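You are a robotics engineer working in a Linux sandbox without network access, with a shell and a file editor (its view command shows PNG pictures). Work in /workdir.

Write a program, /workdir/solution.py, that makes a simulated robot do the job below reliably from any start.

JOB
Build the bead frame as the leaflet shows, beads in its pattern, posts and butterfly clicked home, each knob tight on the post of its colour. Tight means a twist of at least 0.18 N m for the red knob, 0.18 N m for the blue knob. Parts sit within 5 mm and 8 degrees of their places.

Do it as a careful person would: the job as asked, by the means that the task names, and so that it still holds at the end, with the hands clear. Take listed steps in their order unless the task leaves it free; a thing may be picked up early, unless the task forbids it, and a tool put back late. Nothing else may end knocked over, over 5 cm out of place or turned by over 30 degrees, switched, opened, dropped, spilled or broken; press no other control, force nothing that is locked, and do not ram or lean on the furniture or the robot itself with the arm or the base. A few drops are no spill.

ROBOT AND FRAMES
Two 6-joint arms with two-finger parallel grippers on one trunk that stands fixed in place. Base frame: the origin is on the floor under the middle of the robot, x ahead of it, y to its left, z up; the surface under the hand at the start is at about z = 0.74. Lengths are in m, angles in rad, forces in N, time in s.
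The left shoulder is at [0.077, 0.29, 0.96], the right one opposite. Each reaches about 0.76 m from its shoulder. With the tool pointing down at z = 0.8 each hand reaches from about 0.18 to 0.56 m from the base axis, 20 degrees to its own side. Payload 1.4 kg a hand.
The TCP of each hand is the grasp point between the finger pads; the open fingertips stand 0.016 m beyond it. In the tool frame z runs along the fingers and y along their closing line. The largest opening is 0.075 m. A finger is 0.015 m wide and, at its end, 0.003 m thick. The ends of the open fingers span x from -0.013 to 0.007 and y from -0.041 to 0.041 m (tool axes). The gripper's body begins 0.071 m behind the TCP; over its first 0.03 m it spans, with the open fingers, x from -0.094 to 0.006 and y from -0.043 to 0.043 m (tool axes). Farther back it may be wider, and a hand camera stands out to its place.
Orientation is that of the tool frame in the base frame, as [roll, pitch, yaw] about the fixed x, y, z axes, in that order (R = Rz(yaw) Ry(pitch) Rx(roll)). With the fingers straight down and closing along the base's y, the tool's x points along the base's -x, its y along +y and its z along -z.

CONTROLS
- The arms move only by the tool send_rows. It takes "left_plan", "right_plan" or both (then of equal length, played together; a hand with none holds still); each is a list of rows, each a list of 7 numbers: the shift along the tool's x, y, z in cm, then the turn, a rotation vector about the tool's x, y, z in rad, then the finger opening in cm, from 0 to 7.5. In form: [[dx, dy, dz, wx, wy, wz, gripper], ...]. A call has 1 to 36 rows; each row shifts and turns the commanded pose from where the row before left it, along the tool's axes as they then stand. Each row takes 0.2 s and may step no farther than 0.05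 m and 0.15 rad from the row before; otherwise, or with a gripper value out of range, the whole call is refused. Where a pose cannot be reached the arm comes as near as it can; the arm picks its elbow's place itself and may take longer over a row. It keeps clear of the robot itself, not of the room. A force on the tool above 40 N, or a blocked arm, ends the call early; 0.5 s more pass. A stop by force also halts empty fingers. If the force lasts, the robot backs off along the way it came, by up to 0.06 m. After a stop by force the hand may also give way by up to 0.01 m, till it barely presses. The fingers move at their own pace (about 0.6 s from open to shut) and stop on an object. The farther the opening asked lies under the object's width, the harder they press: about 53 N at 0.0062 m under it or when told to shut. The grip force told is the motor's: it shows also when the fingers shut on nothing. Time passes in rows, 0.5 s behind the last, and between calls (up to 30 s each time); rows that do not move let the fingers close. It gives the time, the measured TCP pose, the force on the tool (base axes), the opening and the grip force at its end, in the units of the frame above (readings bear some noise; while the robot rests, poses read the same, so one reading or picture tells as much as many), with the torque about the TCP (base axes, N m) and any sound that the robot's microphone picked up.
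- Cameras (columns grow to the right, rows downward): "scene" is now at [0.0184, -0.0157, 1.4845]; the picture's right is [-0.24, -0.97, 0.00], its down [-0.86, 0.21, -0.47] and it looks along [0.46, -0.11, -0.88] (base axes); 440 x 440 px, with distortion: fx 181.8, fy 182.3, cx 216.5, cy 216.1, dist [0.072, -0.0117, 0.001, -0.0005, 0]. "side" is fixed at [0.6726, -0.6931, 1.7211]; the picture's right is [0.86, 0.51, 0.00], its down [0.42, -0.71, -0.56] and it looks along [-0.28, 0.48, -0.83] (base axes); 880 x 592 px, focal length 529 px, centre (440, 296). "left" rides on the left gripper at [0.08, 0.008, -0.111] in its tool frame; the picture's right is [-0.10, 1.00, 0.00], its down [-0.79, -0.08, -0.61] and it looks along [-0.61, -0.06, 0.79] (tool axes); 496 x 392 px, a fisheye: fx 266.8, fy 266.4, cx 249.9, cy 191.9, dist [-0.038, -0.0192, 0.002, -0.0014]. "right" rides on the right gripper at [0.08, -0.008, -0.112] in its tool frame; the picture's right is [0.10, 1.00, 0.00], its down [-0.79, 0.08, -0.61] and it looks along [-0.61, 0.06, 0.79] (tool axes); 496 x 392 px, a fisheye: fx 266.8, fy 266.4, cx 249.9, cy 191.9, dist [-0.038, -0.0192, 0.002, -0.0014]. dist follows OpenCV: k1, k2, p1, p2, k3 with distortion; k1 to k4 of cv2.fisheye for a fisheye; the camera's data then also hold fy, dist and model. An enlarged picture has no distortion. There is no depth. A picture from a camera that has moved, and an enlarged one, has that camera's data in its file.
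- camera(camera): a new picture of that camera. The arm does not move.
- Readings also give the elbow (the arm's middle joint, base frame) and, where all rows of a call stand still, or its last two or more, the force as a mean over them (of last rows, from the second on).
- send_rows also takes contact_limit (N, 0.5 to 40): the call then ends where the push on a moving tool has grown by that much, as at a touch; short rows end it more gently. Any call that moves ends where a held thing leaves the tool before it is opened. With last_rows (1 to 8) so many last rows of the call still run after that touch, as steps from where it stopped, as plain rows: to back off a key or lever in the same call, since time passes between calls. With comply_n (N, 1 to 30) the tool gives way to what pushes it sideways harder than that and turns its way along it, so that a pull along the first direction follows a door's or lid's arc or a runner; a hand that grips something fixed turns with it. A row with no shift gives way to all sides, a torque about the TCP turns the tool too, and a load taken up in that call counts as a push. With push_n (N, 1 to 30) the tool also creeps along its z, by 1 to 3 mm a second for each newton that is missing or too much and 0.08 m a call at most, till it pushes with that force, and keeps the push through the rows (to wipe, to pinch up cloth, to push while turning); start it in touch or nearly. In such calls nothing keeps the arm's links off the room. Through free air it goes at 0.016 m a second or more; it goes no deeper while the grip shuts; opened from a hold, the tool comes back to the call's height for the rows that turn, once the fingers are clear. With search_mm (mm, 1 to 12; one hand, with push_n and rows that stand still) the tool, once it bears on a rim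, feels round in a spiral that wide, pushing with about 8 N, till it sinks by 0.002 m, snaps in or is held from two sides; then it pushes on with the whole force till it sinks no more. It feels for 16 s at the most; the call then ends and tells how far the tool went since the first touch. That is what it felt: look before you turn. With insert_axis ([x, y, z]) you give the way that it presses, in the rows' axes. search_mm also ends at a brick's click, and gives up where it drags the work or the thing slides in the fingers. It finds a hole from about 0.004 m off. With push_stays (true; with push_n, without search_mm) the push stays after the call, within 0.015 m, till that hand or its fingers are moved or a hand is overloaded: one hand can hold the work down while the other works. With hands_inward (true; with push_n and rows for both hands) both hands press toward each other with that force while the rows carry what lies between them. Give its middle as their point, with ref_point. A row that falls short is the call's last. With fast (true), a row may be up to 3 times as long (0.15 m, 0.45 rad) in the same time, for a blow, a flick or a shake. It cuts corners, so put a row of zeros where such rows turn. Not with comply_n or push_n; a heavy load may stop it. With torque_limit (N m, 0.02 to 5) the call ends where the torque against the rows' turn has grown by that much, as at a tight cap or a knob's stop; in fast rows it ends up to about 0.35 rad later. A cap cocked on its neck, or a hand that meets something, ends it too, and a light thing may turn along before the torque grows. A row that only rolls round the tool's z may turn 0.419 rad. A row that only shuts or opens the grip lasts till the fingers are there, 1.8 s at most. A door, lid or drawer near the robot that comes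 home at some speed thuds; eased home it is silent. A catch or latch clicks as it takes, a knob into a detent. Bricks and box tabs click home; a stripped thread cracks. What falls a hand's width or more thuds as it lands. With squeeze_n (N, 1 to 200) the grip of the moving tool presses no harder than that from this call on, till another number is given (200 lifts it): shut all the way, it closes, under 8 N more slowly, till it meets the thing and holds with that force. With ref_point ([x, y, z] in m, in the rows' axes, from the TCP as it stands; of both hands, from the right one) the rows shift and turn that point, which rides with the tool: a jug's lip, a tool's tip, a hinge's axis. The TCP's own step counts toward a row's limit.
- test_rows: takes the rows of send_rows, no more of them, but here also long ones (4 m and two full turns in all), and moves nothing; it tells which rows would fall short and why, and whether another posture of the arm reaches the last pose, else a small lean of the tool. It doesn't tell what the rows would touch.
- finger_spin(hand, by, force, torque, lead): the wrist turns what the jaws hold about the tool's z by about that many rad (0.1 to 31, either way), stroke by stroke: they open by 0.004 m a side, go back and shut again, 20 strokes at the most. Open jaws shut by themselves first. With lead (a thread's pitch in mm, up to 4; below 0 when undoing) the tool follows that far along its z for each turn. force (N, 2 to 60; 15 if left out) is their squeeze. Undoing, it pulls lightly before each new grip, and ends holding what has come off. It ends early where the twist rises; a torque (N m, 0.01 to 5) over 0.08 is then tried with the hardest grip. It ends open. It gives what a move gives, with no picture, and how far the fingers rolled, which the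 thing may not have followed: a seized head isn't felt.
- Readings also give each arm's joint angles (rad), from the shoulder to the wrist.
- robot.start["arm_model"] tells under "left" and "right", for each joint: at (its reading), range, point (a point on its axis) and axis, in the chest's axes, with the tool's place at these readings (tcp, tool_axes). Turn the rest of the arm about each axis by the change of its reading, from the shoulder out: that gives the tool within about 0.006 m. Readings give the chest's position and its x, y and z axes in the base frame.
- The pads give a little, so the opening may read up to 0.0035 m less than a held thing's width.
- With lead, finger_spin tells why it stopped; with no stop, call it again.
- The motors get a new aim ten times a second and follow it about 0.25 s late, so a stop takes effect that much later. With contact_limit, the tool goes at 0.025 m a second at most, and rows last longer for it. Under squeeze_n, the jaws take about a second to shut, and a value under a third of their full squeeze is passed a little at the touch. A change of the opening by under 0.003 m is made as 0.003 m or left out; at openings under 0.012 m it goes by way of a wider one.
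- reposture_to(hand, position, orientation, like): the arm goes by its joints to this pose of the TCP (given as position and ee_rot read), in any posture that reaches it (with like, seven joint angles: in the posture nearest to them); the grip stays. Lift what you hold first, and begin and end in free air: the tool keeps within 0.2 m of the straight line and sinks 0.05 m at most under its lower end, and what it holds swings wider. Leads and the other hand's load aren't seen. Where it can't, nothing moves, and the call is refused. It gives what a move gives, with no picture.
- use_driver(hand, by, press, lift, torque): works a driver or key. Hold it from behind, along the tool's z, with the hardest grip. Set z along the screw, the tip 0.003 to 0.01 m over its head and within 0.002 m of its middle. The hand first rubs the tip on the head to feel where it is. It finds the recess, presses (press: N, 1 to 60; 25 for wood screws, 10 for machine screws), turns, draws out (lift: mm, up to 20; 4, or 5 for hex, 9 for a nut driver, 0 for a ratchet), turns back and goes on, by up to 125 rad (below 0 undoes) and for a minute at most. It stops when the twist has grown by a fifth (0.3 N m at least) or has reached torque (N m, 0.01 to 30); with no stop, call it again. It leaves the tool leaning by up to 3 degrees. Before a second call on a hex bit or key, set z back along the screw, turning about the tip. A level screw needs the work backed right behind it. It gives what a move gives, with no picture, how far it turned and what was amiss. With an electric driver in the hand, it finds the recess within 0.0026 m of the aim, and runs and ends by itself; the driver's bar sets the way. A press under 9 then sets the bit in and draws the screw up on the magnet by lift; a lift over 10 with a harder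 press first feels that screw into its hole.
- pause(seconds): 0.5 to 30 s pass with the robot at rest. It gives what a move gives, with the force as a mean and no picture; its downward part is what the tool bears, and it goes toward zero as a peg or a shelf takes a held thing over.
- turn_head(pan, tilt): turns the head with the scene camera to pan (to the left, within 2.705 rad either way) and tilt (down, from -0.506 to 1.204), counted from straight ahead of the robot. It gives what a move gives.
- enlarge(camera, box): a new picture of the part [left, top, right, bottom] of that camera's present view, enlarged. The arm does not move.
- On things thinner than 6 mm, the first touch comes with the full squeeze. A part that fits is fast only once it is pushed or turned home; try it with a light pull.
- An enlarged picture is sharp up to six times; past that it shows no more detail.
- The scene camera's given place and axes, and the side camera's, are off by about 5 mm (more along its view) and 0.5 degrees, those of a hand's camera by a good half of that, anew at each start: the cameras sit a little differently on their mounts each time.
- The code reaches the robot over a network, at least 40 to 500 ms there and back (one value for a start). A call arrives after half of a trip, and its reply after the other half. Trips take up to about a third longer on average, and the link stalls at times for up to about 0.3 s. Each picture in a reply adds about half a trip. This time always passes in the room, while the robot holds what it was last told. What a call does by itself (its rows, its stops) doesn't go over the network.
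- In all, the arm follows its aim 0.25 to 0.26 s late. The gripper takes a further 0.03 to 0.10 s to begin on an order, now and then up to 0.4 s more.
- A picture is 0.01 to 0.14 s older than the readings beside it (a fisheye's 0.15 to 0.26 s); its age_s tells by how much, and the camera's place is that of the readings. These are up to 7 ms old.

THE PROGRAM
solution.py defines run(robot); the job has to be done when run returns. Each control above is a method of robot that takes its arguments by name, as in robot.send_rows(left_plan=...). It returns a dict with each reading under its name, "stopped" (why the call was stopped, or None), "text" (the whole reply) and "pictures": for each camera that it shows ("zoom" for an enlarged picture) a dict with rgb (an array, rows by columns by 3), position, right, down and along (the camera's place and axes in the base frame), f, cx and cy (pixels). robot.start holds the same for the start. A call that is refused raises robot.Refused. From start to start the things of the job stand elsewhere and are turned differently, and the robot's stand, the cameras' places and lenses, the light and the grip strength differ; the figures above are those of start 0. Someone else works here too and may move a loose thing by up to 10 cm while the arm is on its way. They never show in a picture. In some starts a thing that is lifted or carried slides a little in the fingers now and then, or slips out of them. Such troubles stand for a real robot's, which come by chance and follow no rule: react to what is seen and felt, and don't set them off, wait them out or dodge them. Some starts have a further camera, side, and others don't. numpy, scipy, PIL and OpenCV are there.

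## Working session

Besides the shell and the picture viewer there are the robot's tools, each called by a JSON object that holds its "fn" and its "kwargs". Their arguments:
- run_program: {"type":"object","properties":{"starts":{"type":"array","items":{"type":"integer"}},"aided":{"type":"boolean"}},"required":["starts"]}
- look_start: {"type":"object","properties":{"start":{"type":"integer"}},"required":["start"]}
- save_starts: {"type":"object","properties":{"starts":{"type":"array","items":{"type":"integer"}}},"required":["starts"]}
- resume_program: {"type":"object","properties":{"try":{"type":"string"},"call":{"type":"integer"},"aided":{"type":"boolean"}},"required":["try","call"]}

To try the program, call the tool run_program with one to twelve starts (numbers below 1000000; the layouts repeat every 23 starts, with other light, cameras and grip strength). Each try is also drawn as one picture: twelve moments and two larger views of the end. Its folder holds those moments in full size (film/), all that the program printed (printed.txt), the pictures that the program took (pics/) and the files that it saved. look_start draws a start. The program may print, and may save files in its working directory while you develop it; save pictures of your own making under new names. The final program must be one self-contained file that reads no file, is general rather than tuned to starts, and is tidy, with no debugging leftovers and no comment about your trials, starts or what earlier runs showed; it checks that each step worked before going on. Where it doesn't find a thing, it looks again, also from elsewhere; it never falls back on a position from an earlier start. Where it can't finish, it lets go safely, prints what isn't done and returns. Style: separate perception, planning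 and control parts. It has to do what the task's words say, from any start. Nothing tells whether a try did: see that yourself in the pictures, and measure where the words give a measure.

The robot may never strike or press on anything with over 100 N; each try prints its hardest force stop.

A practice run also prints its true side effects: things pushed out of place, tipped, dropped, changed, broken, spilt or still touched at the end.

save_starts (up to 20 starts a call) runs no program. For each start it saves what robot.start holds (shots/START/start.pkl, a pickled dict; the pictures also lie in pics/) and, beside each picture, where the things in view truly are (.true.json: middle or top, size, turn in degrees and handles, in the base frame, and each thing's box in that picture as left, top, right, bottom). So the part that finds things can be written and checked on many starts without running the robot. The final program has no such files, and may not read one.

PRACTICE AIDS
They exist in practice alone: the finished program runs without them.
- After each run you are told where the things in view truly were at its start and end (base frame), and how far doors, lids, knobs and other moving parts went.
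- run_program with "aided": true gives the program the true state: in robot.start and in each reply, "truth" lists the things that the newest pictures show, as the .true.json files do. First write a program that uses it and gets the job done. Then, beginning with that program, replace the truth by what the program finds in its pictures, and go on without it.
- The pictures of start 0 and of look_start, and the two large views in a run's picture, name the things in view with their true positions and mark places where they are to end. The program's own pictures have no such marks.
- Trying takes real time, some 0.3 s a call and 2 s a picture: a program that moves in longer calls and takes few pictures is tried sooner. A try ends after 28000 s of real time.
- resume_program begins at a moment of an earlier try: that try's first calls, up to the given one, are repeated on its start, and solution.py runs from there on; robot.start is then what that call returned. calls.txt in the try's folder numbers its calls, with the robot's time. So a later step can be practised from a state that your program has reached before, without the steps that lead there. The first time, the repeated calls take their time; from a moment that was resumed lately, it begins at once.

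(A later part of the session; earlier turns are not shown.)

```bash
cd /workdir && cat src/f_planning.py
```

```text
# ======================================================================================
# Planning: clearances, paths, grasps, and where to put things.
# ======================================================================================

ROOMY, TIGHT = 0.013, 0.0015             # clearance in free moves, and the least next to a part
SPARE = 0.009                            # between an open finger and the part it is about to take
JOINT_LEVERS = np.array([0.45, 0.45, 0.35, 0.22, 0.16, 0.12])
FINGER_SKIN = np.vstack([skin(gripper_solids(0)[2:3], 0.006), skin(gripper_solids(0)[3:4], 0.010)])
HAND_SKIN = {hand: np.vstack([skin(PALM, 0.013), skin(camera_solids(hand), 0.008)]) for hand in SIDES}
TRUNK = {hand: trunk_bodies(hand) for hand in SIDES}


def strain(model, tools):
    """A cost for tool poses that bring joints near the ends of their ranges; infinite beyond them."""
    margin = model.slack(model.solve(tools))
    return np.where(margin > 0.05, 3 * np.clip(1 - margin / 0.3, 0, 1) ** 2, np.inf)


def raised(poses, height):
    return shift(z=height) @ poses


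class Room:
    """What one arm has to keep clear of, with its fingers so far open and perhaps a load (thing, pose in the tool)."""

    def __init__(self, model, things, opening, load=None, margin=ROOMY):
        self.model, self.margin, self.far = model, margin, margin + 0.012
        finger = FINGER_SKIN + Y * opening / 2
        self.points = np.vstack([finger, finger * (1, -1, 1), HAND_SKIN[model.hand]]
                                + ([apply(load[1], load[0].shape.skin)] if load else []))
        self.bodies = bodies_of(things) + TRUNK[model.hand]
        boxes = np.array([apply(pose, solid.bounds) for pose, solid in self.bodies])
        self.low, self.high = boxes.min(1) - self.far, boxes.max(1) + self.far

    def clearance(self, joints):
        """The distance to the nearest obstacle for each posture."""
        tools, (_, elbow, end, wrist, motor) = forward(self.model.hand, joints)
        links = [elbow + (end - elbow) * t for t in (0.3, 0.5, 0.7, 0.85, 1)] + [(end + wrist) / 2, wrist, motor]
        tools, links = self.model.root @ tools, apply(self.model.root, np.stack(links, 1))
        least = np.full(len(joints), self.far)
        for points, radius in ((apply(tools, self.points), 0.0), (links, 0.053)):
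            low, high = points.min(1) - radius, points.max(1) + radius
            least = np.minimum(least, low[:, 2] - TABLE)
            close = ((low[None] < self.high[:, None]) & (high[None] > self.low[:, None])).all(-1)
            for i in np.flatnonzero(close.any(1)):
                (pose, solid), rows = self.bodies[i], np.flatnonzero(close[i])
                some = points[rows]
                row, column = np.nonzero(((some > self.low[i] - radius) & (some < self.high[i] + radius)).all(-1))
                np.minimum.at(least, rows[row], solid.distance(apply(inverse(pose), some[row, column])) - radius)
        return least

    def clearance_at(self, tools):
        """The same for tool poses; negative where one is out of reach."""
        joints = self.model.solve(np.reshape(tools, (-1, 4, 4)))
        return np.where(self.model.slack(joints) > 0.03, self.clearance(joints), -1)

    def way_out(self, tool, least=0.03, ways=None):
        """The end of a straight move from a tight place into the open, or None."""
        back = -tool[:3, 2]
        steps = np.r_[0, 0.006, np.arange(0.012, 0.14, 0.012)]
        for way in ways or (back, Z, unit(back + Z), unit(back + tool[:3, 0]), tool[:3, 0]):
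            tools = np.array([frame(way * step) @ tool for step in steps])
            clear = self.clearance_at(tools[:7])
            if not (clear[-1] > ROOMY and least <= steps[6]) and clear[1:].min() > 0:
                clear = np.r_[clear, self.clearance_at(tools[7:])]
            passable = np.cumprod(clear >= min(clear[0] - 0.0005, 0.003)) > 0
            free = np.flatnonzero(passable & (clear > ROOMY) & (steps[:len(clear)] >= least))
            if len(free):
                return tools[free[0]]
        return None

    def path(self, start, goal):
        """Postures that lead from start to goal through the open, or None."""
        ends = self.clearance(np.array([start, goal])) - 0.001

        def free(joints):
            allowed = np.full(len(joints), self.margin)
            for end, clear in zip((start, goal), ends):
                away = np.linalg.norm((joints - end) * JOINT_LEVERS, axis=1)
                allowed = np.minimum(allowed, clear + 0.03 * away + 0.12 * np.maximum(away - 0.08, 0))
            return self.clearance(joints) >= allowed

        def passable(a, b):
            joints = np.linspace(a, b, int(np.linalg.norm((a - b) * JOINT_LEVERS) / 0.010) + 2)
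            return free(joints[2::5]).all() and free(joints).all() if len(joints) > 2 else True

        if passable(start, goal):
            return np.array([start, goal])
        random = np.random.default_rng(0)
        nodes, verdicts = np.array([start, goal]), {(0, 1): False}
        exits = self.model.solve(np.array([
            frame(way * step) @ tool for tool in self.model.tool(nodes) for step in (0.03, 0.06, 0.09)
            for way in (Z, -tool[:3, 2], tool[:3, 0], -tool[:3, 0], unit(Z + tool[:3, 0]), unit(Z - tool[:3, 0]))]))
        nodes = np.vstack([nodes, exits[(self.model.slack(exits) > 0.05) & free(exits)]])
        for scatter in (0.15, 0.25, 0.35, 0.5, 0.7):
            more = start + (goal - start) * np.clip(random.uniform(-0.2, 1.2, (90, 1)), 0, 1)
            more = more + random.normal(size=more.shape) * scatter * (0.7, 1, 1, 1, 0.5, 1)
            more = more[self.model.slack(more) > 0.1]
            nodes = np.vstack([nodes, more[self.clearance(more) > self.margin + 0.005]]) if len(more) else nodes
            lengths = np.linalg.norm((nodes[:, None] - nodes) * JOINT_LEVERS, axis=2) + 0.02
            for _ in range(70):
                for (i, j), good in verdicts.items():
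                    lengths[i, j] = lengths[j, i] = lengths[i, j] * good
                before = dijkstra(lengths, indices=0, return_predecessors=True)[1]
                if before[1] < 0:
                    break
                route = [1]
                while route[0] != 0:
                    route.insert(0, before[route[0]])
                for edge in (tuple(sorted(pair)) for pair in zip(route, route[1:])):
                    if edge not in verdicts:
                        verdicts[edge] = passable(nodes[edge[0]], nodes[edge[1]])
                    if not verdicts[edge]:
                        break
                else:
                    return nodes[route]
        return None


@functools.lru_cache
def grasps_of(kind):
    """All ways to hold a part: the tool's poses in its frame, the widths between the pads, and costs."""
    poses, widths, costs = [], [], []
    angles = np.arange(0, 360, 5) * DEG
    for (point, axis, width, cost), sign in itertools.product(SHAPES[kind].pinches, (1, -1)):
        down = -Z if abs(axis[2]) < 0.5 else X
        axes = np.c_[np.cross(sign * axis, down), sign * axis, down] @ spins(1, angles)
        for short, extra in ((0, 0), (0.005, 0.4), (0.009, 1.5), (0.0125, 3)):
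            poses += [frame(point - short * a[:, 2], a) for a in axes]
            widths += [width] * len(axes)
            costs += [cost + extra] * len(axes)
    poses, costs = np.array(poses), np.array(costs)
    if SHAPES[kind].centre[2] > 0.05:                           # the camera should see past a tall part to its foot
        eyes = unit(apply(poses, CAMERA_PLACE[None])[:, 0])
        costs += 4 * np.clip(1 - np.hypot(eyes[:, 0], eyes[:, 1]) / 0.3, 0, 1)
    return poses, np.array(widths), costs


def slant_cost(tools):
    slant = np.arccos(np.clip(-tools[..., 2, 2], -1, 1))
    return np.where(slant < 70 * DEG, slant ** 2, np.inf)


class Goal:
    """Where a part is to go: its equal end poses, how far above them it comes in, and how far it may slide down."""

    def __init__(self, poses, rise, slide=0.0, upright_tool=False, costs=None):
        self.poses, self.rise, self.slide, self.upright_tool = np.array(poses), rise, slide, upright_tool
        self.costs = np.zeros(len(poses)) if costs is None else np.array(costs)


class Transfer:
    """A plan to take a thing with one hand and bring it to one of a goal's poses."""

    def __init__(self, cost, hand, thing, grasp, width, end):
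        self.cost, self.hand, self.thing, self.grasp, self.width, self.end = cost, hand, thing, grasp, width, end


def opening_for(width, spare=SPARE):
    return min(WIDEST, width + 2 * spare)


def lift_height(thing):
    """How far a thing must rise to come free of the table, or of the stand it is in."""
    in_stand = thing.kind in STAND_DEPTH and lean(thing.pose) < 0.5
    return STAND_DEPTH[thing.kind] + 0.016 if in_stand else 0.024


def tightness(clearance):
    return 3 * max(0, 1 - clearance / 0.008) ** 2 if clearance > TIGHT else np.inf


class Planner:
    """Chooses hand and grasp for one thing among the others."""

    def __init__(self, models, thing, others):
        self.models, self.thing, self.others = models, thing, others
        self.grasps, self.widths, self.costs = grasps_of(thing.kind)
        for failed in thing.failed_grasps:
            self.costs = self.costs + 2.0 * (np.einsum("nij,ij->n", self.grasps[:, :3, :3], failed[:3, :3]) > 2.85)
        self.taking, self.placing = {}, {}

    def taking_cost(self, hand, index):
        """The cost of the tightness around a grasp where the thing is now."""
        if (hand, index) not in self.taking:
            tool, width = self.thing.pose @ self.grasps[index], self.widths[index]
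            room = Room(self.models[hand], self.others + [self.thing], opening_for(width))
            cost = tightness(room.clearance_at(tool)[0] + (0.002 if width > 0.058 else 0))
            if cost < np.inf:
                lifted = between(tool, raised(tool, lift_height(self.thing)), 2)
                if Room(self.models[hand], self.others, width).clearance_at(lifted).min() < TIGHT or room.way_out(tool) is None:
                    cost = np.inf
            self.taking[hand, index] = cost
        return self.taking[hand, index]

    def descent(self, hand, grasp, width, end, goal):
        """The cost of bringing the thing down to an end pose, and how far above it the hand has to let go."""
        tool = end @ grasp
        key = (hand, width, goal.rise) + tuple(np.round(tool[:3].ravel(), 4) + 0.0)
        if key not in self.placing:
            heights = np.linspace(goal.rise + 0.008, 0, int(goal.rise / 0.008) + 2)
            room = Room(self.models[hand], self.others, opening_for(width, 0.005))
            clear = room.clearance_at(np.array([raised(tool, h) for h in heights]))
            limits = np.where(heights <= goal.slide, 0.005, TIGHT) if goal.slide else TIGHT
            count = int(np.cumprod(clear > limits).sum())
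            cost, above = np.inf, heights[max(count - 1, 0)]
            if count and above <= goal.slide:
                placed = Thing(self.thing.kind, end)
                if Room(self.models[hand], self.others + [placed], opening_for(width, 0.005)).way_out(raised(tool, above), 0.01) is not None:
                    cost = tightness(clear[:count].min()) + 25 * above
            self.placing[key] = cost, above
        return self.placing[key]

    def end_costs(self, hand, grasps, goal):
        """The costs of posture for each grasp (rows) at each of the goal's poses (columns)."""
        tools = goal.poses[None] @ grasps[:, None]
        costs = slant_cost(tools) + goal.costs
        if goal.upright_tool:
            costs[-tools[..., 2, 2] < np.cos(3 * DEG)] = np.inf
        some = np.isfinite(costs)
        costs[some] += np.maximum(*(strain(self.models[hand], raised(tools[some], h)) for h in (goal.slide, goal.rise + 0.012)))
        return costs

    def transfer(self, goal, hands=SIDES, effort=250):
        """The best direct way to bring the thing to the goal, or None."""
        options = []
        tools = self.thing.pose @ self.grasps
        for hand in hands:
            costs = self.costs + slant_cost(tools)
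            usable = np.flatnonzero(np.isfinite(costs) & (tools[:, 2, 3] + 0.016 * tools[:, 2, 2] > TABLE + TIGHT))
            costs[usable] += np.maximum(*(strain(self.models[hand], raised(tools[usable], h)) for h in (0, lift_height(self.thing))))
            usable = usable[np.isfinite(costs[usable])]
            totals = costs[usable, None] + self.end_costs(hand, self.grasps[usable], goal)
            options += [(totals[i, j], hand, usable[i], j) for i, j in zip(*np.nonzero(np.isfinite(totals)))]
        best, spent = None, len(self.taking) + len(self.placing)
        for cost, hand, index, j in sorted(options):
            work = len(self.taking) + len(self.placing) - spent
            if best and (cost + 25 * max(0, goal.slide - 0.04) > best.cost - 0.1 or work > effort / 3) or work > effort:
                break
            cost += self.taking_cost(hand, index)
            if cost < (best.cost if best else np.inf):
                cost += self.descent(hand, self.grasps[index], self.widths[index], goal.poses[j], goal)[0]
                if cost < (best.cost if best else np.inf):
                    best = Transfer(cost, hand, self.thing, self.grasps[index], self.widths[index], goal.poses[j])
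        return best

    def best_end(self, hand, grasp, width, goal):
        """The goal's pose that suits a thing already held by this grasp, or None."""
        costs = self.end_costs(hand, grasp[None], goal)[0]
        totals = [(costs[j] + self.descent(hand, grasp, width, goal.poses[j], goal)[0], j)
                  for j in np.argsort(costs)[:16] if costs[j] < np.inf]
        return goal.poses[min(totals)[1]] if totals and min(totals)[0] < np.inf else None


HOVER = 0.008                            # a part waits this far above the place where it first touches
RAIL_SEAT = BASE_TOP - TENON + POST_TOP
ROD_TOP = BASE_TOP - ROD_DEPTH + ROD_LENGTH
KNOB_REACH = 0.355                       # from the shoulder, for a hand that points straight down on a knob


class Step:
    """One part to build in, with its seat on the base.

    depth: how far it goes down from its first touch. short: how far above its seat a light push leaves it.
    slide: how far it may slide down by itself.
    """

    def __init__(self, kind, x, z, depth, short=0.0, slide=0.0):
        self.kind, self.seat, self.depth, self.short, self.slide = kind, shift(x, 0, z), depth, short, slide
        self.part = None

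    def goal(self, base):
        return Goal(base @ self.seat @ SHAPES[self.kind].twins, self.depth + HOVER, self.slide, "knob" in self.kind)


def building_steps(pattern):
    """The leaflet's steps in their order."""
    steps = [Step("rod", x, BASE_TOP - ROD_DEPTH, ROD_DEPTH) for x in ROD_PLACES]
    for layer, kinds in enumerate(pattern):
        z = BASE_TOP + layer * BEAD_HEIGHT
        steps += [Step(kind, x, z, ROD_TOP - z, slide=ROD_TOP - z - 0.025) for kind, x in zip(kinds, ROD_PLACES)]
    steps += [Step(colour + " post", x, BASE_TOP - TENON, TENON, 0.001) for colour, x in POST_PLACES.items()]
    steps += [Step("rail", 0, RAIL_SEAT, STUD_TOP - POST_TOP)]
    steps += [Step(colour + " knob", x, RAIL_SEAT + RAIL_HEIGHT, STUD_TOP - POST_TOP - RAIL_HEIGHT, 0.0075)
              for colour, x in POST_PLACES.items()]
    return steps + [Step("butterfly", 0, RAIL_SEAT + RAIL_HEIGHT - PEG, PEG, 0.001)]


KNOB_GRASP = frame(Z * 0.022, DOWN)


def about_knob(knob, yaws):
    """Tool poses that hold the knob from above at these yaws."""
    return np.array([flat(*knob.pose[:2, 3], yaw, knob.pose[2, 3]) @ KNOB_GRASP for yaw in yaws])


def stroke(model, knob, tool, way):
    """Tool poses about the knob, from the tool's yaw to the end of the wrist's range; way is -1 for clockwise."""
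    poses = about_knob(knob, heading(tool @ inverse(KNOB_GRASP)) + way * np.arange(0, 4.6, 0.06))
    joints = model.solve(poses)
    roll = joints[:, 5] * np.sign(np.median(np.diff(joints[:, 5])))
    others = model.slack(np.c_[joints[:, :5], np.zeros(len(joints))])
    return poses[:max(1, int(np.cumprod((roll < JOINT_RANGE[5, 1] - 0.2) & (others > 0.03)).sum()))]


def reaches(models, points):
    """The level distances of points from the left and the right shoulder."""
    return np.stack([model.reach(points) for model in models.values()], -1)


class Floor:
    """A map of how far each cell of the table is from each thing, and from the table's edge."""

    def __init__(self, things, table):
        self.things, self.table = things, table
        self.distances = [self.distance_map(thing) for thing in things]

    @staticmethod
    def cells(points):
        return (points[..., :2] - MAP_CORNER) / CELL

    def distance_map(self, thing):
        free = np.ones(MAP_SIZE[::-1], np.float32)
        for pose, solid in thing.bodies():
            hull = cv2.convexHull(self.cells(apply(pose, solid.corners)).astype(np.float32))
            paint(MAP_SIZE, hull[:, 0], 0, free)
        return cv2.distanceTransform(free.astype(np.uint8), cv2.DIST_L2, 5) * CELL

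    def room(self, shape, poses):
        """For each pose of the shape: its distance from each thing, and from the table's edge."""
        level = shape.skin[np.unique(np.round(apply(poses[0], shape.skin)[:, :2] / 0.012), axis=0, return_index=True)[1]]
        points = apply(poses, level)[..., :2]
        column, row = np.moveaxis(np.clip(np.round(self.cells(points)).astype(int), 0, np.array(MAP_SIZE) - 1), -1, 0)
        edge = np.minimum(points - self.table[0], self.table[1] - points).min((1, 2))
        return np.array([distance[row, column].min(1) for distance in self.distances]).T, edge


def building_sites(models, base, things, table):
    """Poses for the base from which the arms can do every step, the best first, each with the things in its way."""
    others = [thing for thing in things if thing is not base]
    poses = np.array([flat(x, y, yaw * DEG) for yaw in (90, 75, 105, 60, 120) for x in np.arange(0.28, 0.401, 0.01)
                      for y in np.arange(-0.34, 0.341, 0.015)])
    poses = poses @ turn(Z * np.pi * (base.pose[1, 0] < 0))
    floor = Floor(others, table)
    room, edge = floor.room(base.shape, poses)
    fixed = np.array([thing.kind in ("stand", "leaflet") or thing.kind in STAND_DEPTH for thing in others])
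    in_way = (room < np.where(fixed, 0.015, 0.020)) | (floor.room(SHAPES["rail"], poses)[0] < 0.06) & ~fixed
    posts = reaches(models, apply(poses, np.outer(list(POST_PLACES.values()), X)))
    rods = reaches(models, apply(poses, np.outer(ROD_PLACES, X))).max(1)
    costs = in_way.sum(1) + 2 * np.abs(poses[:, 0, 0]) + 30 * np.clip(posts.min(2).max(1) - 0.325, 0, 1)
    costs += 40 * np.clip(0.035 - edge, 0, 1) + 40 * np.clip(0.05 - room[:, fixed].min(1), 0, 1)
    for thing in others:
        taking = reaches(models, thing.centre)
        placing = posts.max(1) if "post" in thing.kind else rods
        if thing.kind not in ("stand", "leaflet") and "knob" not in thing.kind:
            effort = 5 * np.clip(taking - 0.55, 0, 1) + 5 * np.clip(placing - 0.42, 0, 1)
            costs += np.minimum(np.where((taking < 0.68) & (placing < 0.60), effort, np.inf).min(1), 1.5 + 3 * (thing.kind in STAND_DEPTH))
    costs[(edge < 0.012) | (in_way & fixed).any(1) | (posts.min(2).max(1) > KNOB_REACH) | (posts.min((1, 2)) < 0.22)] = np.inf
    return [(poses[i], [thing for thing, hit in zip(others, in_way[i]) if hit]) for i in np.argsort(costs) if costs[i] < np.inf]


def stopover(models, thing, others, table, goal, keep_clear=()):
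    """A transfer to a free place on the table from which the thing can go on to the goal, or at least nearer to that."""
    shape, planner = thing.shape, Planner(models, thing, others)
    floor = Floor(others + list(keep_clear), table)
    places = np.array([(x, y) for x in np.arange(0.22, 0.62, 0.02) for y in np.arange(-0.8, 0.6, 0.02)])
    tall = np.array([apply(other.pose, other.shape.corners)[:, 2].max() > TABLE + 0.06 or other in keep_clear
                     for other in floor.things])
    target = reaches(models, goal.poses[0, :3, 3])
    onward = (np.abs(reaches(models, places) - 0.34) * 8 + 10 * np.clip(target - (KNOB_REACH if goal.upright_tool else 0.47), 0, 1) * (
        10 if goal.upright_tool else 1)).min(1)
    giving = (8 * np.clip(reaches(models, places) - 0.42, 0, 1) + 100 * (reaches(models, places) > 0.66) + 20 * np.clip(
        reaches(models, thing.centre) - max(0.6, reaches(models, thing.centre).min()), 0, 1)).min(1)
    fallback = None
    for rest in sorted((rest for rest in shape.rests if lean(rest) < lean(thing.pose) + 0.5 or len(shape.rests) == 1), key=lean):
        round_ = lean(rest) < 0.1 and shape.order > 4
        yaws = np.arange(0, 360 / shape.order if lean(rest) < 0.1 else 360, 30) * DEG
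        options = []
        for yaw in yaws[:1] if round_ else yaws:
            poses = np.array([shift(*place) for place in places]) @ flat(0, 0, yaw) @ rest
            room, edge = floor.room(shape, poses)
            costs = onward + giving + np.linalg.norm(places - thing.centre[:2], axis=1)
            costs += 60 * np.clip(np.where(tall, 0.075, 0.04) - room, 0, 1).max(1) + 50 * np.clip(0.06 - edge, 0, 1)
            costs[(room < np.where(tall, 0.03, 0.02)).any(1) | (edge < 0.015)] = np.inf
            for _ in range(8):
                options.append((costs.min(), poses[np.argmin(costs)]))
                costs[np.linalg.norm(places - places[np.argmin(costs)], axis=1) < 0.05] = np.inf
        for cost, pose in sorted(options, key=lambda option: option[0])[:16]:
            plan = cost < 50 and planner.transfer(Goal(pose @ shape.twins, 0.02), effort=80)
            if plan and Planner(models, Thing(thing.kind, pose), others + list(keep_clear)).transfer(goal, effort=80):
                return plan
            fallback = fallback or plan
    return fallback or None


def resting_place(models, hand, load, others, table):
    """A free place on the table where the hand can put what it holds, or None."""
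    shape, floor, options = load.thing.shape, Floor(others, table), []
    places = np.array([(x, y) for x in np.arange(0.22, 0.62, 0.02) for y in np.arange(-0.8, 0.6, 0.02)])
    places = places[np.abs(models[hand].reach(places) - 0.38) < 0.15]
    for rest, yaw in itertools.product(shape.rests, np.arange(0, 360, 30) * DEG):
        poses = np.array([shift(*place) for place in places]) @ flat(0, 0, yaw) @ rest
        room, edge = floor.room(shape, poses)
        costs = 5 * np.abs(models[hand].reach(places) - 0.36) + 60 * np.clip(0.07 - np.minimum(room.min(1), edge), 0, 1) + 3 * lean(rest)
        options += [(costs[i], poses[i]) for i in np.argsort(costs)[:12:4] if min(room[i].min(), edge[i]) > 0.015]
    planner = Planner(models, load.thing, others)
    for _, pose in sorted(options, key=lambda option: option[0]):
        end = planner.best_end(hand, inverse(load.pose), load.width, Goal(pose @ shape.twins, 0.02))
        if end is not None:
            return end
    return None


def lookouts(room, points, things, count, farthest=0.45):
    """Varied postures in the open from which the hand's camera sees most of the points."""
    random, target = np.random.default_rng(0), points.mean(0)
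    joints = random.uniform((-1.2, -0.2, 0.8, 0.2, 1.2, -1.5), (1.2, 1.3, 2.2, 1.4, 1.95, 1.5), (6000, 6))
    tools = room.model.tool(joints)
    cameras = tools @ room.model.mount
    rays = target - cameras[:, :3, 3]
    distances = np.linalg.norm(rays, axis=1)
    good = ((unit(rays) * cameras[:, :3, 2]).sum(1) > np.cos(32 * DEG)) & (unit(rays)[:, 2] < -0.5) & (distances > 0.16)
    good &= (tools[:, 2, 2] < -0.6) & (tools[:, 0, 3] > 0.2)
    good = np.flatnonzero(good & (distances < max(farthest, np.min(distances[good], initial=9) + 0.1)))[:250]
    good = good[room.clearance(joints[good]) > room.margin + 0.005] if len(good) else good
    hand, shares = gripper_solids(WIDEST), []
    for i in good:
        seen = unit(apply(inverse(cameras[i]), points))[:, 2] > np.cos(42 * DEG)
        shares.append((seen & ~hidden(cameras[i, :3, 3], points, [(tools[i], s) for s in hand] + bodies_of(things))).mean())
    chosen, shares = [], np.array(shares)
    while len(chosen) < count and shares.max(initial=0) > 0.3:
        apart = np.min([np.linalg.norm((joints[good] - other) * (1, 1, 1, 1, 1, 0.5), axis=1) for other in chosen], 0) if chosen else 0
        best = np.argmax((2 * np.minimum(shares, 0.8) - 2 * distances[good] + np.minimum(apart, 1.0)) - 9 * (shares <= 0.3))
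        chosen.append(joints[good[best]])
        shares[best] = 0
    return chosen


def showing_pose(room, tool, load, things, across_base):
    """A pose near the tool's from which the camera sees the load against a background of another colour."""
    options = []
    for offset in (0, 0.04, -0.04, 0.065, -0.065):
        pose = frame(offset * across_base) @ tool
        if room.clearance_at(between(tool, pose, 6)).min() > 0.008:
            view = View(np.zeros((400, 400, 3)), 200, (200, 200), pose @ room.model.mount, [(pose, s) for s in gripper_solids(load.width)])
            points = outline(view, Thing(load.thing.kind, pose @ load.pose).bodies(), bodies_of(things) + view.blinds)[0]
            low = points[:, 2] < (pose @ load.pose)[2, 3] + 0.02
            options.append(((len(points) + 5 * low.sum()) * (1 - 2 * abs(offset)), offset))
    return frame(max(options, default=(0, 0))[1] * across_base) @ tool
```

```bash
cd /workdir && cat src/g_control.py src/h_workshop.py
```

```text
# ======================================================================================
# Control: the arms and the cameras.
# ======================================================================================

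class Trouble(Exception):
    """A step went wrong in a way that a new look may mend."""


def read_pose(reply, hand):
    return frame(reply[hand + "_position"], Rotation.from_euler("xyz", reply[hand + "_ee_rot"]).as_matrix())


class Arm:
    """One arm. Its methods take true poses; the commands are given in terms of the readings."""

    def __init__(self, robot, hand):
        self.robot, self.hand, self.load = robot, hand, None
        self.note(robot.start)
        self.model = ArmModel(hand, inverse(self.reading) @ given_pose(robot.start["pictures"][hand]))
        self.command, self.trim = self.reading, np.zeros(6)
        self.opening, self.snaps = WIDEST, 0

    def note(self, reply):
        self.reading, self.width = read_pose(reply, self.hand), reply[self.hand + "_width"]
        if self.load:
            self.load.thing.pose = self.pose @ self.load.pose

    @property
    def joints(self):
        return self.model.true_joints(solve_joints(self.hand, self.reading))

    @property
    def pose(self):
        return self.model.tool(self.joints)

    @property
    def parked(self):
        return np.abs(self.joints - PARKED).max() < 0.15

    @property
    def downward(self):
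        """The direction in the readings that truly leads straight down."""
        high, low = self.model.reading(self.model.solve(np.array([self.pose, raised(self.pose, -0.005)])))
        return unit(low[:3, 3] - high[:3, 3])

    def rows_to(self, commands):
        rows = []
        for command in commands:
            step = inverse(self.command) @ command
            rows.append([float(v) for v in (*step[:3, 3] * 100, *rotation_vector(step[:3, :3]), self.opening * 100)])
            self.command = command
        return rows

    def finish(self, reply, options):
        """Takes in a reply; where the robot went its own way, later rows start from where it is."""
        self.note(reply)
        self.snaps += "snap" in reply["text"]
        if "push_n" in options:
            self.command = frame(self.downward * (self.command[2, 3] - self.reading[2, 3])) @ self.command
            self.trim[2] = 0
        if reply["stopped"] or "search_mm" in options or gap(self.reading, self.command)[0] > 0.04:
            self.command, self.trim = self.reading, np.zeros(6)
        if self.load and self.opening == 0 and self.width < self.load.width - 0.008:
            raise Trouble(f"the {self.load.thing.kind} has slipped out of the {self.hand} hand")

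    def send(self, commands, **options):
        for first in range(0, len(commands), 36):
            reply = self.robot.send_rows(**{self.hand + "_plan": self.rows_to(commands[first:first + 36])}, **options)
            self.finish(reply, options)
            if reply["stopped"]:
                break
        return reply

    def commands_along(self, route):
        """A command for each row of a move through postures, slowing down at each of them."""
        commands = []
        for a, b in zip(route, route[1:]):
            fine = np.linspace(0, 1, 40)
            tools = forward(self.hand, a + (b - a) * fine[:, None])[0]
            turns = np.linalg.norm(rotation_vector(np.swapaxes(tools[:-1, :3, :3], 1, 2) @ tools[1:, :3, :3]), axis=1)
            rows = np.maximum(np.linalg.norm(np.diff(tools[:, :3, 3], axis=0), axis=1) / 0.04, turns / 0.125)
            rows = np.r_[0, np.cumsum(np.maximum(rows, np.abs(b - a).max() / 39 / 0.2))] + 1e-9 * fine
            count = int(rows[-1] + 2.2)
            speeds = np.minimum(1, np.minimum(np.arange(count), np.arange(count)[::-1]) * 0.5 + 0.4)
            shares = np.interp(np.cumsum(speeds) / speeds.sum() * rows[-1], rows, fine)
            commands += list(self.model.reading(a + (b - a) * shares[:, None]))
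        return commands

    def follow(self, route):
        self.command, self.trim = self.reading, np.zeros(6)
        reply = self.send(self.commands_along(route))
        if reply["stopped"] or gap(self.pose, self.model.tool(route[-1]))[0] > 0.04:
            raise Trouble(f"the {self.hand} arm was held up on its way")

    def glide(self, *poses, step=0.014, swing=0.08, **options):
        """Moves in straight lines through the poses."""
        commands, last = [], self.command
        for pose in poses:
            joints = self.model.solve(pose)
            if self.model.slack(joints) < 0:
                raise Trouble(f"a pose is out of the {self.hand} arm's reach")
            command = nudged(self.model.reading(joints), self.trim)
            distance, angle = gap(command, last)
            commands += list(between(last, command, int(max(distance / step, angle / swing)) + 1))
            last = command
        return self.send(commands, **options)

    def creep(self, *poses):
        """Moves through poses one call at a time, making up for friction and load from what the readings show."""
        for pose in poses:
            self.glide(pose)
            limit = np.repeat((0.03, 0.08), 3)
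            miss = difference(pose, self.pose)
            self.trim = np.clip(self.trim + miss * np.where(np.abs(miss) > 0.1 * limit, 0.9, 0.6), -limit, limit)

    def fingers(self, opening):
        self.opening = opening
        return self.send([self.command])

    def press(self, force, search=None, rows=5):
        """Pushes straight down with this force, feeling round for a hole if search (mm) is given."""
        options = {"search_mm": search} if search else {}
        axis = [float(v) for v in self.downward @ self.command[:3, :3]]
        return self.send([self.command] * rows, push_n=force, insert_axis=axis, **options)


class Load:
    """A thing in a hand: its pose in the tool frame, and its width between the pads."""

    def __init__(self, thing, pose, width):
        self.thing, self.pose, self.width = thing, pose, width


class Cameras:
    def __init__(self, robot, arms):
        self.robot, self.arms = robot, arms
        self.lenses = {name: robot.start["pictures"][name] for name in GREY_PATCH}
        self.gains = {name: white_balance(name, picture) for name, picture in self.lenses.items()}
        self.calibration = Calibration({hand: arm.model for hand, arm in arms.items()})
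        self.head = given_pose(self.lenses["scene"])

    def turn_head(self, pan, tilt):
        self.robot.turn_head(pan=pan, tilt=tilt)
        self.head = given_pose(self.robot.camera(camera="scene")["pictures"]["scene"])

    def pose(self, name):
        reading = self.head if name == "scene" else solve_joints(name, self.arms[name].reading)
        return self.calibration.camera_pose(name, reading)

    def blinds(self, name):
        """The robot's own bodies that may hide things from this camera."""
        if name in self.arms:
            return [(self.arms[name].pose, solid) for solid in gripper_solids(self.arms[name].width)]
        return [body for arm in self.arms.values() if not arm.parked for body in arm_bodies(arm.model, arm.joints, arm.width)]

    def close_ups(self, name, bodies, others, most=4):
        """Sharp views that together show most of the visible outline of the bodies."""
        lens, arm, blinds = self.lenses[name], self.arms.get(name), self.blinds(name)
        points = outline(View(np.zeros((520, 520, 3)), 200, (260, 260), self.pose(name), blinds), bodies, others + blinds)[0]
        pixels = lens_pixels(lens, apply(inverse(self.pose(name)), points))
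        left = ((pixels > 5) & (pixels < np.array(lens["rgb"].shape[1::-1]) - 5)).all(1)
        tiles, views = np.abs(pixels[:, None] - pixels).max(2) < (75 if arm else 40), []
        while len(views) < most and left.sum() > 8 and (tiles & left).sum(1).max() > 8:
            tile = tiles[np.argmax((tiles & left).sum(1))] & left
            views.append(self.look(name, points[tile], 0.006))
            left &= ~tile
        return views

    def look(self, name, points, pad=0.0):
        """An enlarged view of the points, with pad metres to spare around them."""
        lens, local = self.lenses[name], apply(inverse(self.pose(name)), points)
        size = np.array(lens["rgb"].shape[1::-1])
        pixels = np.clip(lens_pixels(lens, local), 0, size)
        half = np.ptp(pixels, axis=0).max() / 2 + pad * lens["f"] / np.linalg.norm(local, axis=1).mean()
        half = int(np.clip(half, size.max() / 12 + 1, size.min() / 2))
        middle = np.clip((pixels.min(0) + pixels.max(0)) / 2, half, size - half).astype(int)
        for _ in range(3):
            picture = self.robot.enlarge(camera=name, box=[int(v) for v in (*middle - half, *middle + half)])["pictures"]["zoom"]
            reading = given_pose(picture)
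            if name == "scene":
                break
            arm = self.arms[name]
            before, arm.reading = arm.reading, reading @ inverse(arm.model.given_mount)
            reading = solve_joints(name, arm.reading)
            if gap(before, arm.reading)[0] < 0.0005:
                break
        view = View(picture["rgb"] * self.gains[name], picture["f"], (picture["cx"] - 0.5, picture["cy"] - 0.5),
                    self.calibration.camera_pose(name, reading), self.blinds(name))
        view.reading = reading
        return view
# ======================================================================================
# The workshop: the looks and moves that every step is made of.
# ======================================================================================

def box_corners(low, high):
    return np.array(list(itertools.product(*zip(low, high))), float)


def corners_of(thing):
    return apply(thing.pose, np.vstack([solid.bounds for solid in thing.shape.solids]))


def nearest_twin(thing, pose):
    """The turn that leaves the thing looking the same and brings it nearest to the pose."""
    twins = thing.shape.twins
    if thing.shape.order > 4:
        twins = twins[::thing.shape.order]
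        rest = inverse(thing.pose)[None] @ pose
        twins = np.array([twin @ turn(Z * heading(inverse(twin) @ rest[0])) for twin in twins])
    return min(twins, key=lambda twin: gap(thing.pose @ twin, pose)[1])


class Workshop:
    """Knows what is where on the table, and handles single things."""

    def __init__(self, robot):
        self.robot = robot
        self.arms = {hand: Arm(robot, hand) for hand in SIDES}
        self.models = {hand: arm.model for hand, arm in self.arms.items()}
        self.cameras = Cameras(robot, self.arms)
        self.things, self.table, self.base, self.pattern = [], None, None, None
        self.margin = 0.035

    def others(self, *things):
        return [thing for thing in self.things if thing not in things]

    def loose(self, kind):
        return [thing for thing in self.things if thing.kind == kind and thing.seat is None]

    def room(self, arm):
        if arm.load:
            return Room(arm.model, self.others(arm.load.thing), arm.width, (arm.load.thing, arm.load.pose), self.margin)
        return Room(arm.model, self.things, max(arm.width, arm.opening), None, self.margin)

    # ---- moving ----

    def go(self, arm, joints):
        route = self.room(arm).path(arm.joints, joints)
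        if route is None:
            raise Trouble(f"there is no clear way for the {arm.hand} arm")
        arm.follow(route)

    def travel(self, arm, joints):
        """Moves one arm through the open, with the other out of its way."""
        for other in self.arms.values():
            if other is not arm:
                self.park(other)
        self.go(arm, joints)

    def park(self, arm):
        """Takes the arm out of the head's view; a load stays over the table."""
        if arm.load:
            self.go(arm, WAITING)
        elif not arm.parked:
            self.go(arm, PARKED)

    def back_away(self, arm, least=0.01):
        way = self.room(arm).way_out(arm.pose, least)
        if way is not None:
            arm.glide(way)

    # ---- looking ----

    def view_from_above(self):
        for arm in self.arms.values():
            self.park(arm)
        tiles = [box_corners((x, y, TABLE), (x + 0.42, y + 0.42, TABLE)) for x in (0.1, 0.5) for y in (-1.0, -0.6, -0.2, 0.2)]
        return top_view([self.cameras.look("scene", tile, 0.01) for tile in tiles])

    def read_leaflet(self):
        tiles = [box_corners((0.6, y, TABLE), (0.8, y + 0.6, TABLE + 0.3)) for y in (-0.75, -0.2)]
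        axes = LOOKING_DOWN @ turn(X * 50 * DEG)[:3, :3]
        pose, _ = find_leaflet(stitch([self.cameras.look("scene", tile) for tile in tiles], axes, 600, (450, 220), (850, 420)))
        halves = [apply(pose @ SHEET_POSE, box_corners((0, y, 0), (0, y + SHEET[0] / 2, SHEET[1]))) for y in (-SHEET[0] / 2, 0)]
        views = [self.cameras.look("scene", half, 0.02) for half in halves]
        return read_pattern(stitch(views, axes, 1000, (750, 350), (1400, 700)), pose)

    def survey(self):
        """Reads the leaflet, and finds the table and what lies on it."""
        for arm in self.arms.values():
            if not arm.parked:
                arm.follow(np.array([arm.joints, np.r_[arm.joints[0], PARKED[1:]], PARKED]))
        for pan, tilt in ((0.0, 0.85), (0.25, 0.7), (-0.3, 0.7), HEAD):
            self.cameras.turn_head(pan, tilt)
            self.pattern, pose = self.read_leaflet()
            if self.pattern:
                break
        self.cameras.turn_head(*HEAD)
        top = self.view_from_above()
        self.table = find_table(top)
        self.things = find_kit(top, [Thing("leaflet", flat(*pose[:2, 3], heading(pose)))], self.table)
        if not self.pattern or not self.loose("base"):
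            raise Trouble("the leaflet's pattern or the base is not to be made out")
        self.base = self.loose("base")[0]

    def look_again(self):
        """Finds the frame anew, and the loose things that have left their places."""
        top = self.view_from_above()
        held = [arm.load.thing for arm in self.arms.values() if arm.load]
        built = [thing for thing in self.things if thing.seat is not None]
        kept = [thing for thing in self.others(self.base, *built)
                if thing.kind == "leaflet" or thing in held or still_there(top, thing, self.others(thing))]
        if self.base not in held:
            pose = find_frame(top, self.frame_solids(built), self.base.pose, bodies_of(kept))
            if pose is None:
                raise Trouble("the frame is not to be found")
            self.set_base(flat(*pose[:2, 3], heading(pose)))
        self.things = find_kit(top, kept + [self.base] + built, self.table, fallen=True)

    def calibrate(self, count):
        """Shows the base to all cameras, to learn how the arms and the cameras truly stand."""
        base, calibration = self.base, self.cameras.calibration
        calibration.new_place(base.pose)
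        others = bodies_of(self.others(base))
        for arm in self.arms.values():
            self.park(arm)
        view = self.cameras.look("scene", corners_of(base), 0.02)
        fit = fit_outline([view], base.shape.solids, base.pose, spread(base.pose, [0.01] * 3, [0.03] * 3), others)
        if fit.support < 0.4:
            raise Trouble("the base is not where it was seen")
        calibration.add("scene", view, fit)
        for arm in self.arms.values():
            todo = lookouts(self.room(arm), apply(base.pose, base.shape.skin[::25]), self.others(base), count)
            while todo:
                joints = todo.pop(int(np.argmin([np.abs(joints - arm.joints).max() for joints in todo])))
                if self.room(arm).path(arm.joints, joints) is None:
                    continue
                self.travel(arm, joints)
                view = self.cameras.look(arm.hand, corners_of(base), 0.04)
                doubt = spread(base.pose, [0.012] * 3, [0.05] * 3, pivot=view.eye)
                start = rough_match(view, base.shape.solids, base.pose, doubt, others)
                fit = fit_outline([view], base.shape.solids, base.pose, doubt, others, 16.0, start)
                if fit.support > 0.5:
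                    calibration.add(arm.hand, view, fit)
                    base.pose = calibration.solve()

    def measure(self, name, solids, pose, others, doubts, turns=(0,)):
        """Fits solids to a new view, within the first of the doubts that will do, and then to close-ups if it is coarse."""
        corners = apply(pose, np.vstack([solid.bounds for solid in solids]))
        view, best = self.cameras.look(name, corners, 0.014), None
        for doubt in doubts:
            fit = locate(view, solids, pose, doubt, others, turns)
            if best is None or fit.support > best[0].support + 0.1:
                best = fit, doubt
            if best[0].support > 0.75:
                break
        fit, doubt = best
        if fit.support < 0.5 or fit.seen < 15:
            return None
        if view.focal < 1.8 * self.cameras.lenses[name]["f"]:
            return self.refine(name, solids, pose, others, doubt, fit.pose, fit.pose)
        return fit.pose

    def refine(self, name, solids, pose, others, doubt, start, otherwise=None):
        views = self.cameras.close_ups(name, [(start, solid) for solid in solids], others)
        fit = views and fit_outline(views, solids, pose, doubt, others, 8.0, start)
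        return fit.pose if fit and fit.support > 0.55 else otherwise

    def examine(self, name, thing, *doubts):
        """The thing's pose in a new view of the place where it should be, or None."""
        turns = np.array([0, 1, -1]) * 15 * DEG if "knob" in thing.kind else (0,)
        pose = self.measure(name, thing.shape.details, thing.pose, bodies_of(self.others(thing)), doubts, turns)
        return None if pose is None else pose @ nearest_twin(Thing(thing.kind, pose), thing.pose)

    def find_again(self, arm, thing):
        """Measures a resting thing with the hand's camera; false if it is not seen about where it was."""
        tilt = 0.05 if thing.kind in STAND_DEPTH else 0.01
        pose = self.examine(arm.hand, thing, spread(thing.pose, (0.003, 0.003, 0.002), (0.006, 0.006, 0.06), pivot=thing.centre),
                            spread(thing.pose, (0.007, 0.007, 0.003), (tilt, tilt, 0.2), pivot=thing.centre))
        if pose is not None:
            thing.pose = pose
        return pose is not None

    def viewpoints(self, arm, thing, count=2):
        """Pauses where the arm is, and then at further places from which its camera sees the thing."""
        if not arm.parked:
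            yield
        points = apply(thing.pose, thing.shape.skin[::len(thing.shape.skin) // 40 + 1])
        for joints in lookouts(self.room(arm), points, self.others(thing), count, 0.3):
            if self.room(arm).path(arm.joints, joints) is not None:
                self.travel(arm, joints)
                yield

    def check_load(self, arm):
        """Measures how the load sits between the fingers."""
        load, tool = arm.load, arm.pose
        pose = self.examine(arm.hand, load.thing, *(
            spread(load.thing.pose, (slide, 0.001, 0.7 * slide), (0.008, 8 * slide, 0.008), tool[:3, :3], tool[:3, 3])
            for slide in (0.002, 0.006, 0.015)))
        if pose is not None:
            load.thing.pose, load.pose = pose, inverse(arm.pose) @ pose
        return pose is not None

    def watch_load(self, arm):
        """Measures with the head's camera where a long load is, at the height that the arm gives it."""
        load = arm.load
        pose = self.examine("scene", load.thing, spread(load.thing.pose, (0.003, 0.003, 0.0005), (0.003, 0.003, 0.02)))
        if pose is not None:
            load.thing.pose, load.pose = pose, inverse(arm.pose) @ pose
        return pose is not None

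    def set_base(self, pose):
        self.base.pose = pose
        for thing in self.things:
            if thing.seat is not None:
                thing.pose = pose @ thing.seat

    def frame_solids(self, parts):
        return self.base.shape.solids + [Solid(apply(thing.seat, solid.corners), solid.colour)
                                         for thing in parts for solid in thing.shape.details]

    def check_frame(self, name, just_seen=False):
        """Measures the base, with the posts and the rail if they are on it."""
        firm = [thing for thing in self.things if thing.seat is not None and thing.kind.endswith(("post", "rail"))]
        solids = self.frame_solids(firm)
        others, level = bodies_of(self.others(self.base, *firm)), flat(*self.base.pose[:2, 3], heading(self.base.pose))
        doubt = spread(level, (0.004, 0.004, 0.002), (0.006, 0.006, 0.015))
        pose = self.refine(name, solids, level, others, doubt, self.base.pose) if just_seen else None
        if pose is None:
            pose = self.measure(name, solids, level, others, [doubt])
        if pose is not None:
            self.set_base(pose)
        return pose is not None

    # ---- handling ----

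    def take(self, plan):
        """Comes up to the thing, looking twice whether it is still there, and lifts it."""
        arm, thing, seen = self.arms[plan.hand], plan.thing, plan.thing.centre
        arm.fingers(opening_for(plan.width))
        room, tool = self.room(arm), thing.pose @ plan.grasp
        stops = [inverse(tool) @ stop for least in (0.065, 0.03) if (stop := room.way_out(tool, least)) is not None]
        if not stops:
            raise Trouble(f"there is no way in to the {thing.kind}")
        self.travel(arm, arm.model.solve(tool @ stops[0]))
        found = self.find_again(arm, thing)
        if found and len(stops) > 1 and np.linalg.norm(thing.centre - seen) < 0.012:
            arm.creep(thing.pose @ plan.grasp @ stops[1])
            found = self.find_again(arm, thing)
        if not found or np.linalg.norm(thing.centre - seen) > 0.012:
            thing.failed_grasps.append(plan.grasp)
            raise Trouble(f"the {thing.kind} is not where it was seen")
        tool = thing.pose @ plan.grasp
        arm.creep(*between(tool @ stops[-1], tool, 4))
        arm.fingers(0)
        if abs(arm.width + 0.0015 - plan.width) > 0.005:
            thing.failed_grasps.append(plan.grasp)
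            raise Trouble(f"the {arm.hand} hand has missed the {thing.kind}")
        arm.load = Load(thing, inverse(tool) @ thing.pose, plan.width)
        lifted = raised(tool, lift_height(thing))
        arm.glide(lifted, step=0.01)
        if gap(arm.pose, lifted)[0] > 0.008:
            arm.creep(lifted, lifted)
        return arm

    def let_go(self, arm):
        """Opens the fingers a little and backs away."""
        load, arm.load = arm.load, None
        arm.fingers(opening_for(load.width, 0.005))
        self.back_away(arm, 0.03)
        return load.thing

    def put_down(self, arm, pose):
        self.travel(arm, arm.model.solve(raised(pose, 0.028) @ inverse(arm.load.pose)))
        self.check_load(arm)
        tool = pose @ inverse(arm.load.pose)
        arm.creep(raised(tool, 0.016), raised(tool, 0.008))
        arm.glide(raised(tool, -0.002), step=0.005)
        thing = self.let_go(arm)
        thing.pose = pose
        if not any(self.find_again(arm, thing) for _ in self.viewpoints(arm, thing, 1)):
            raise Trouble(f"the {thing.kind} has not stayed where it was put")

    def recover(self):
        """Gets the hands clear after a mishap, and looks at the table anew."""
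        for arm in self.arms.values():
            if arm.load and arm.width < arm.load.width - 0.008:
                self.things.remove(arm.load.thing)
                arm.load = None
            if not arm.parked:
                if not arm.load and arm.opening == 0:
                    arm.fingers(opening_for(arm.width, 0.006))
                self.back_away(arm, 0.0)
        self.look_again()
```

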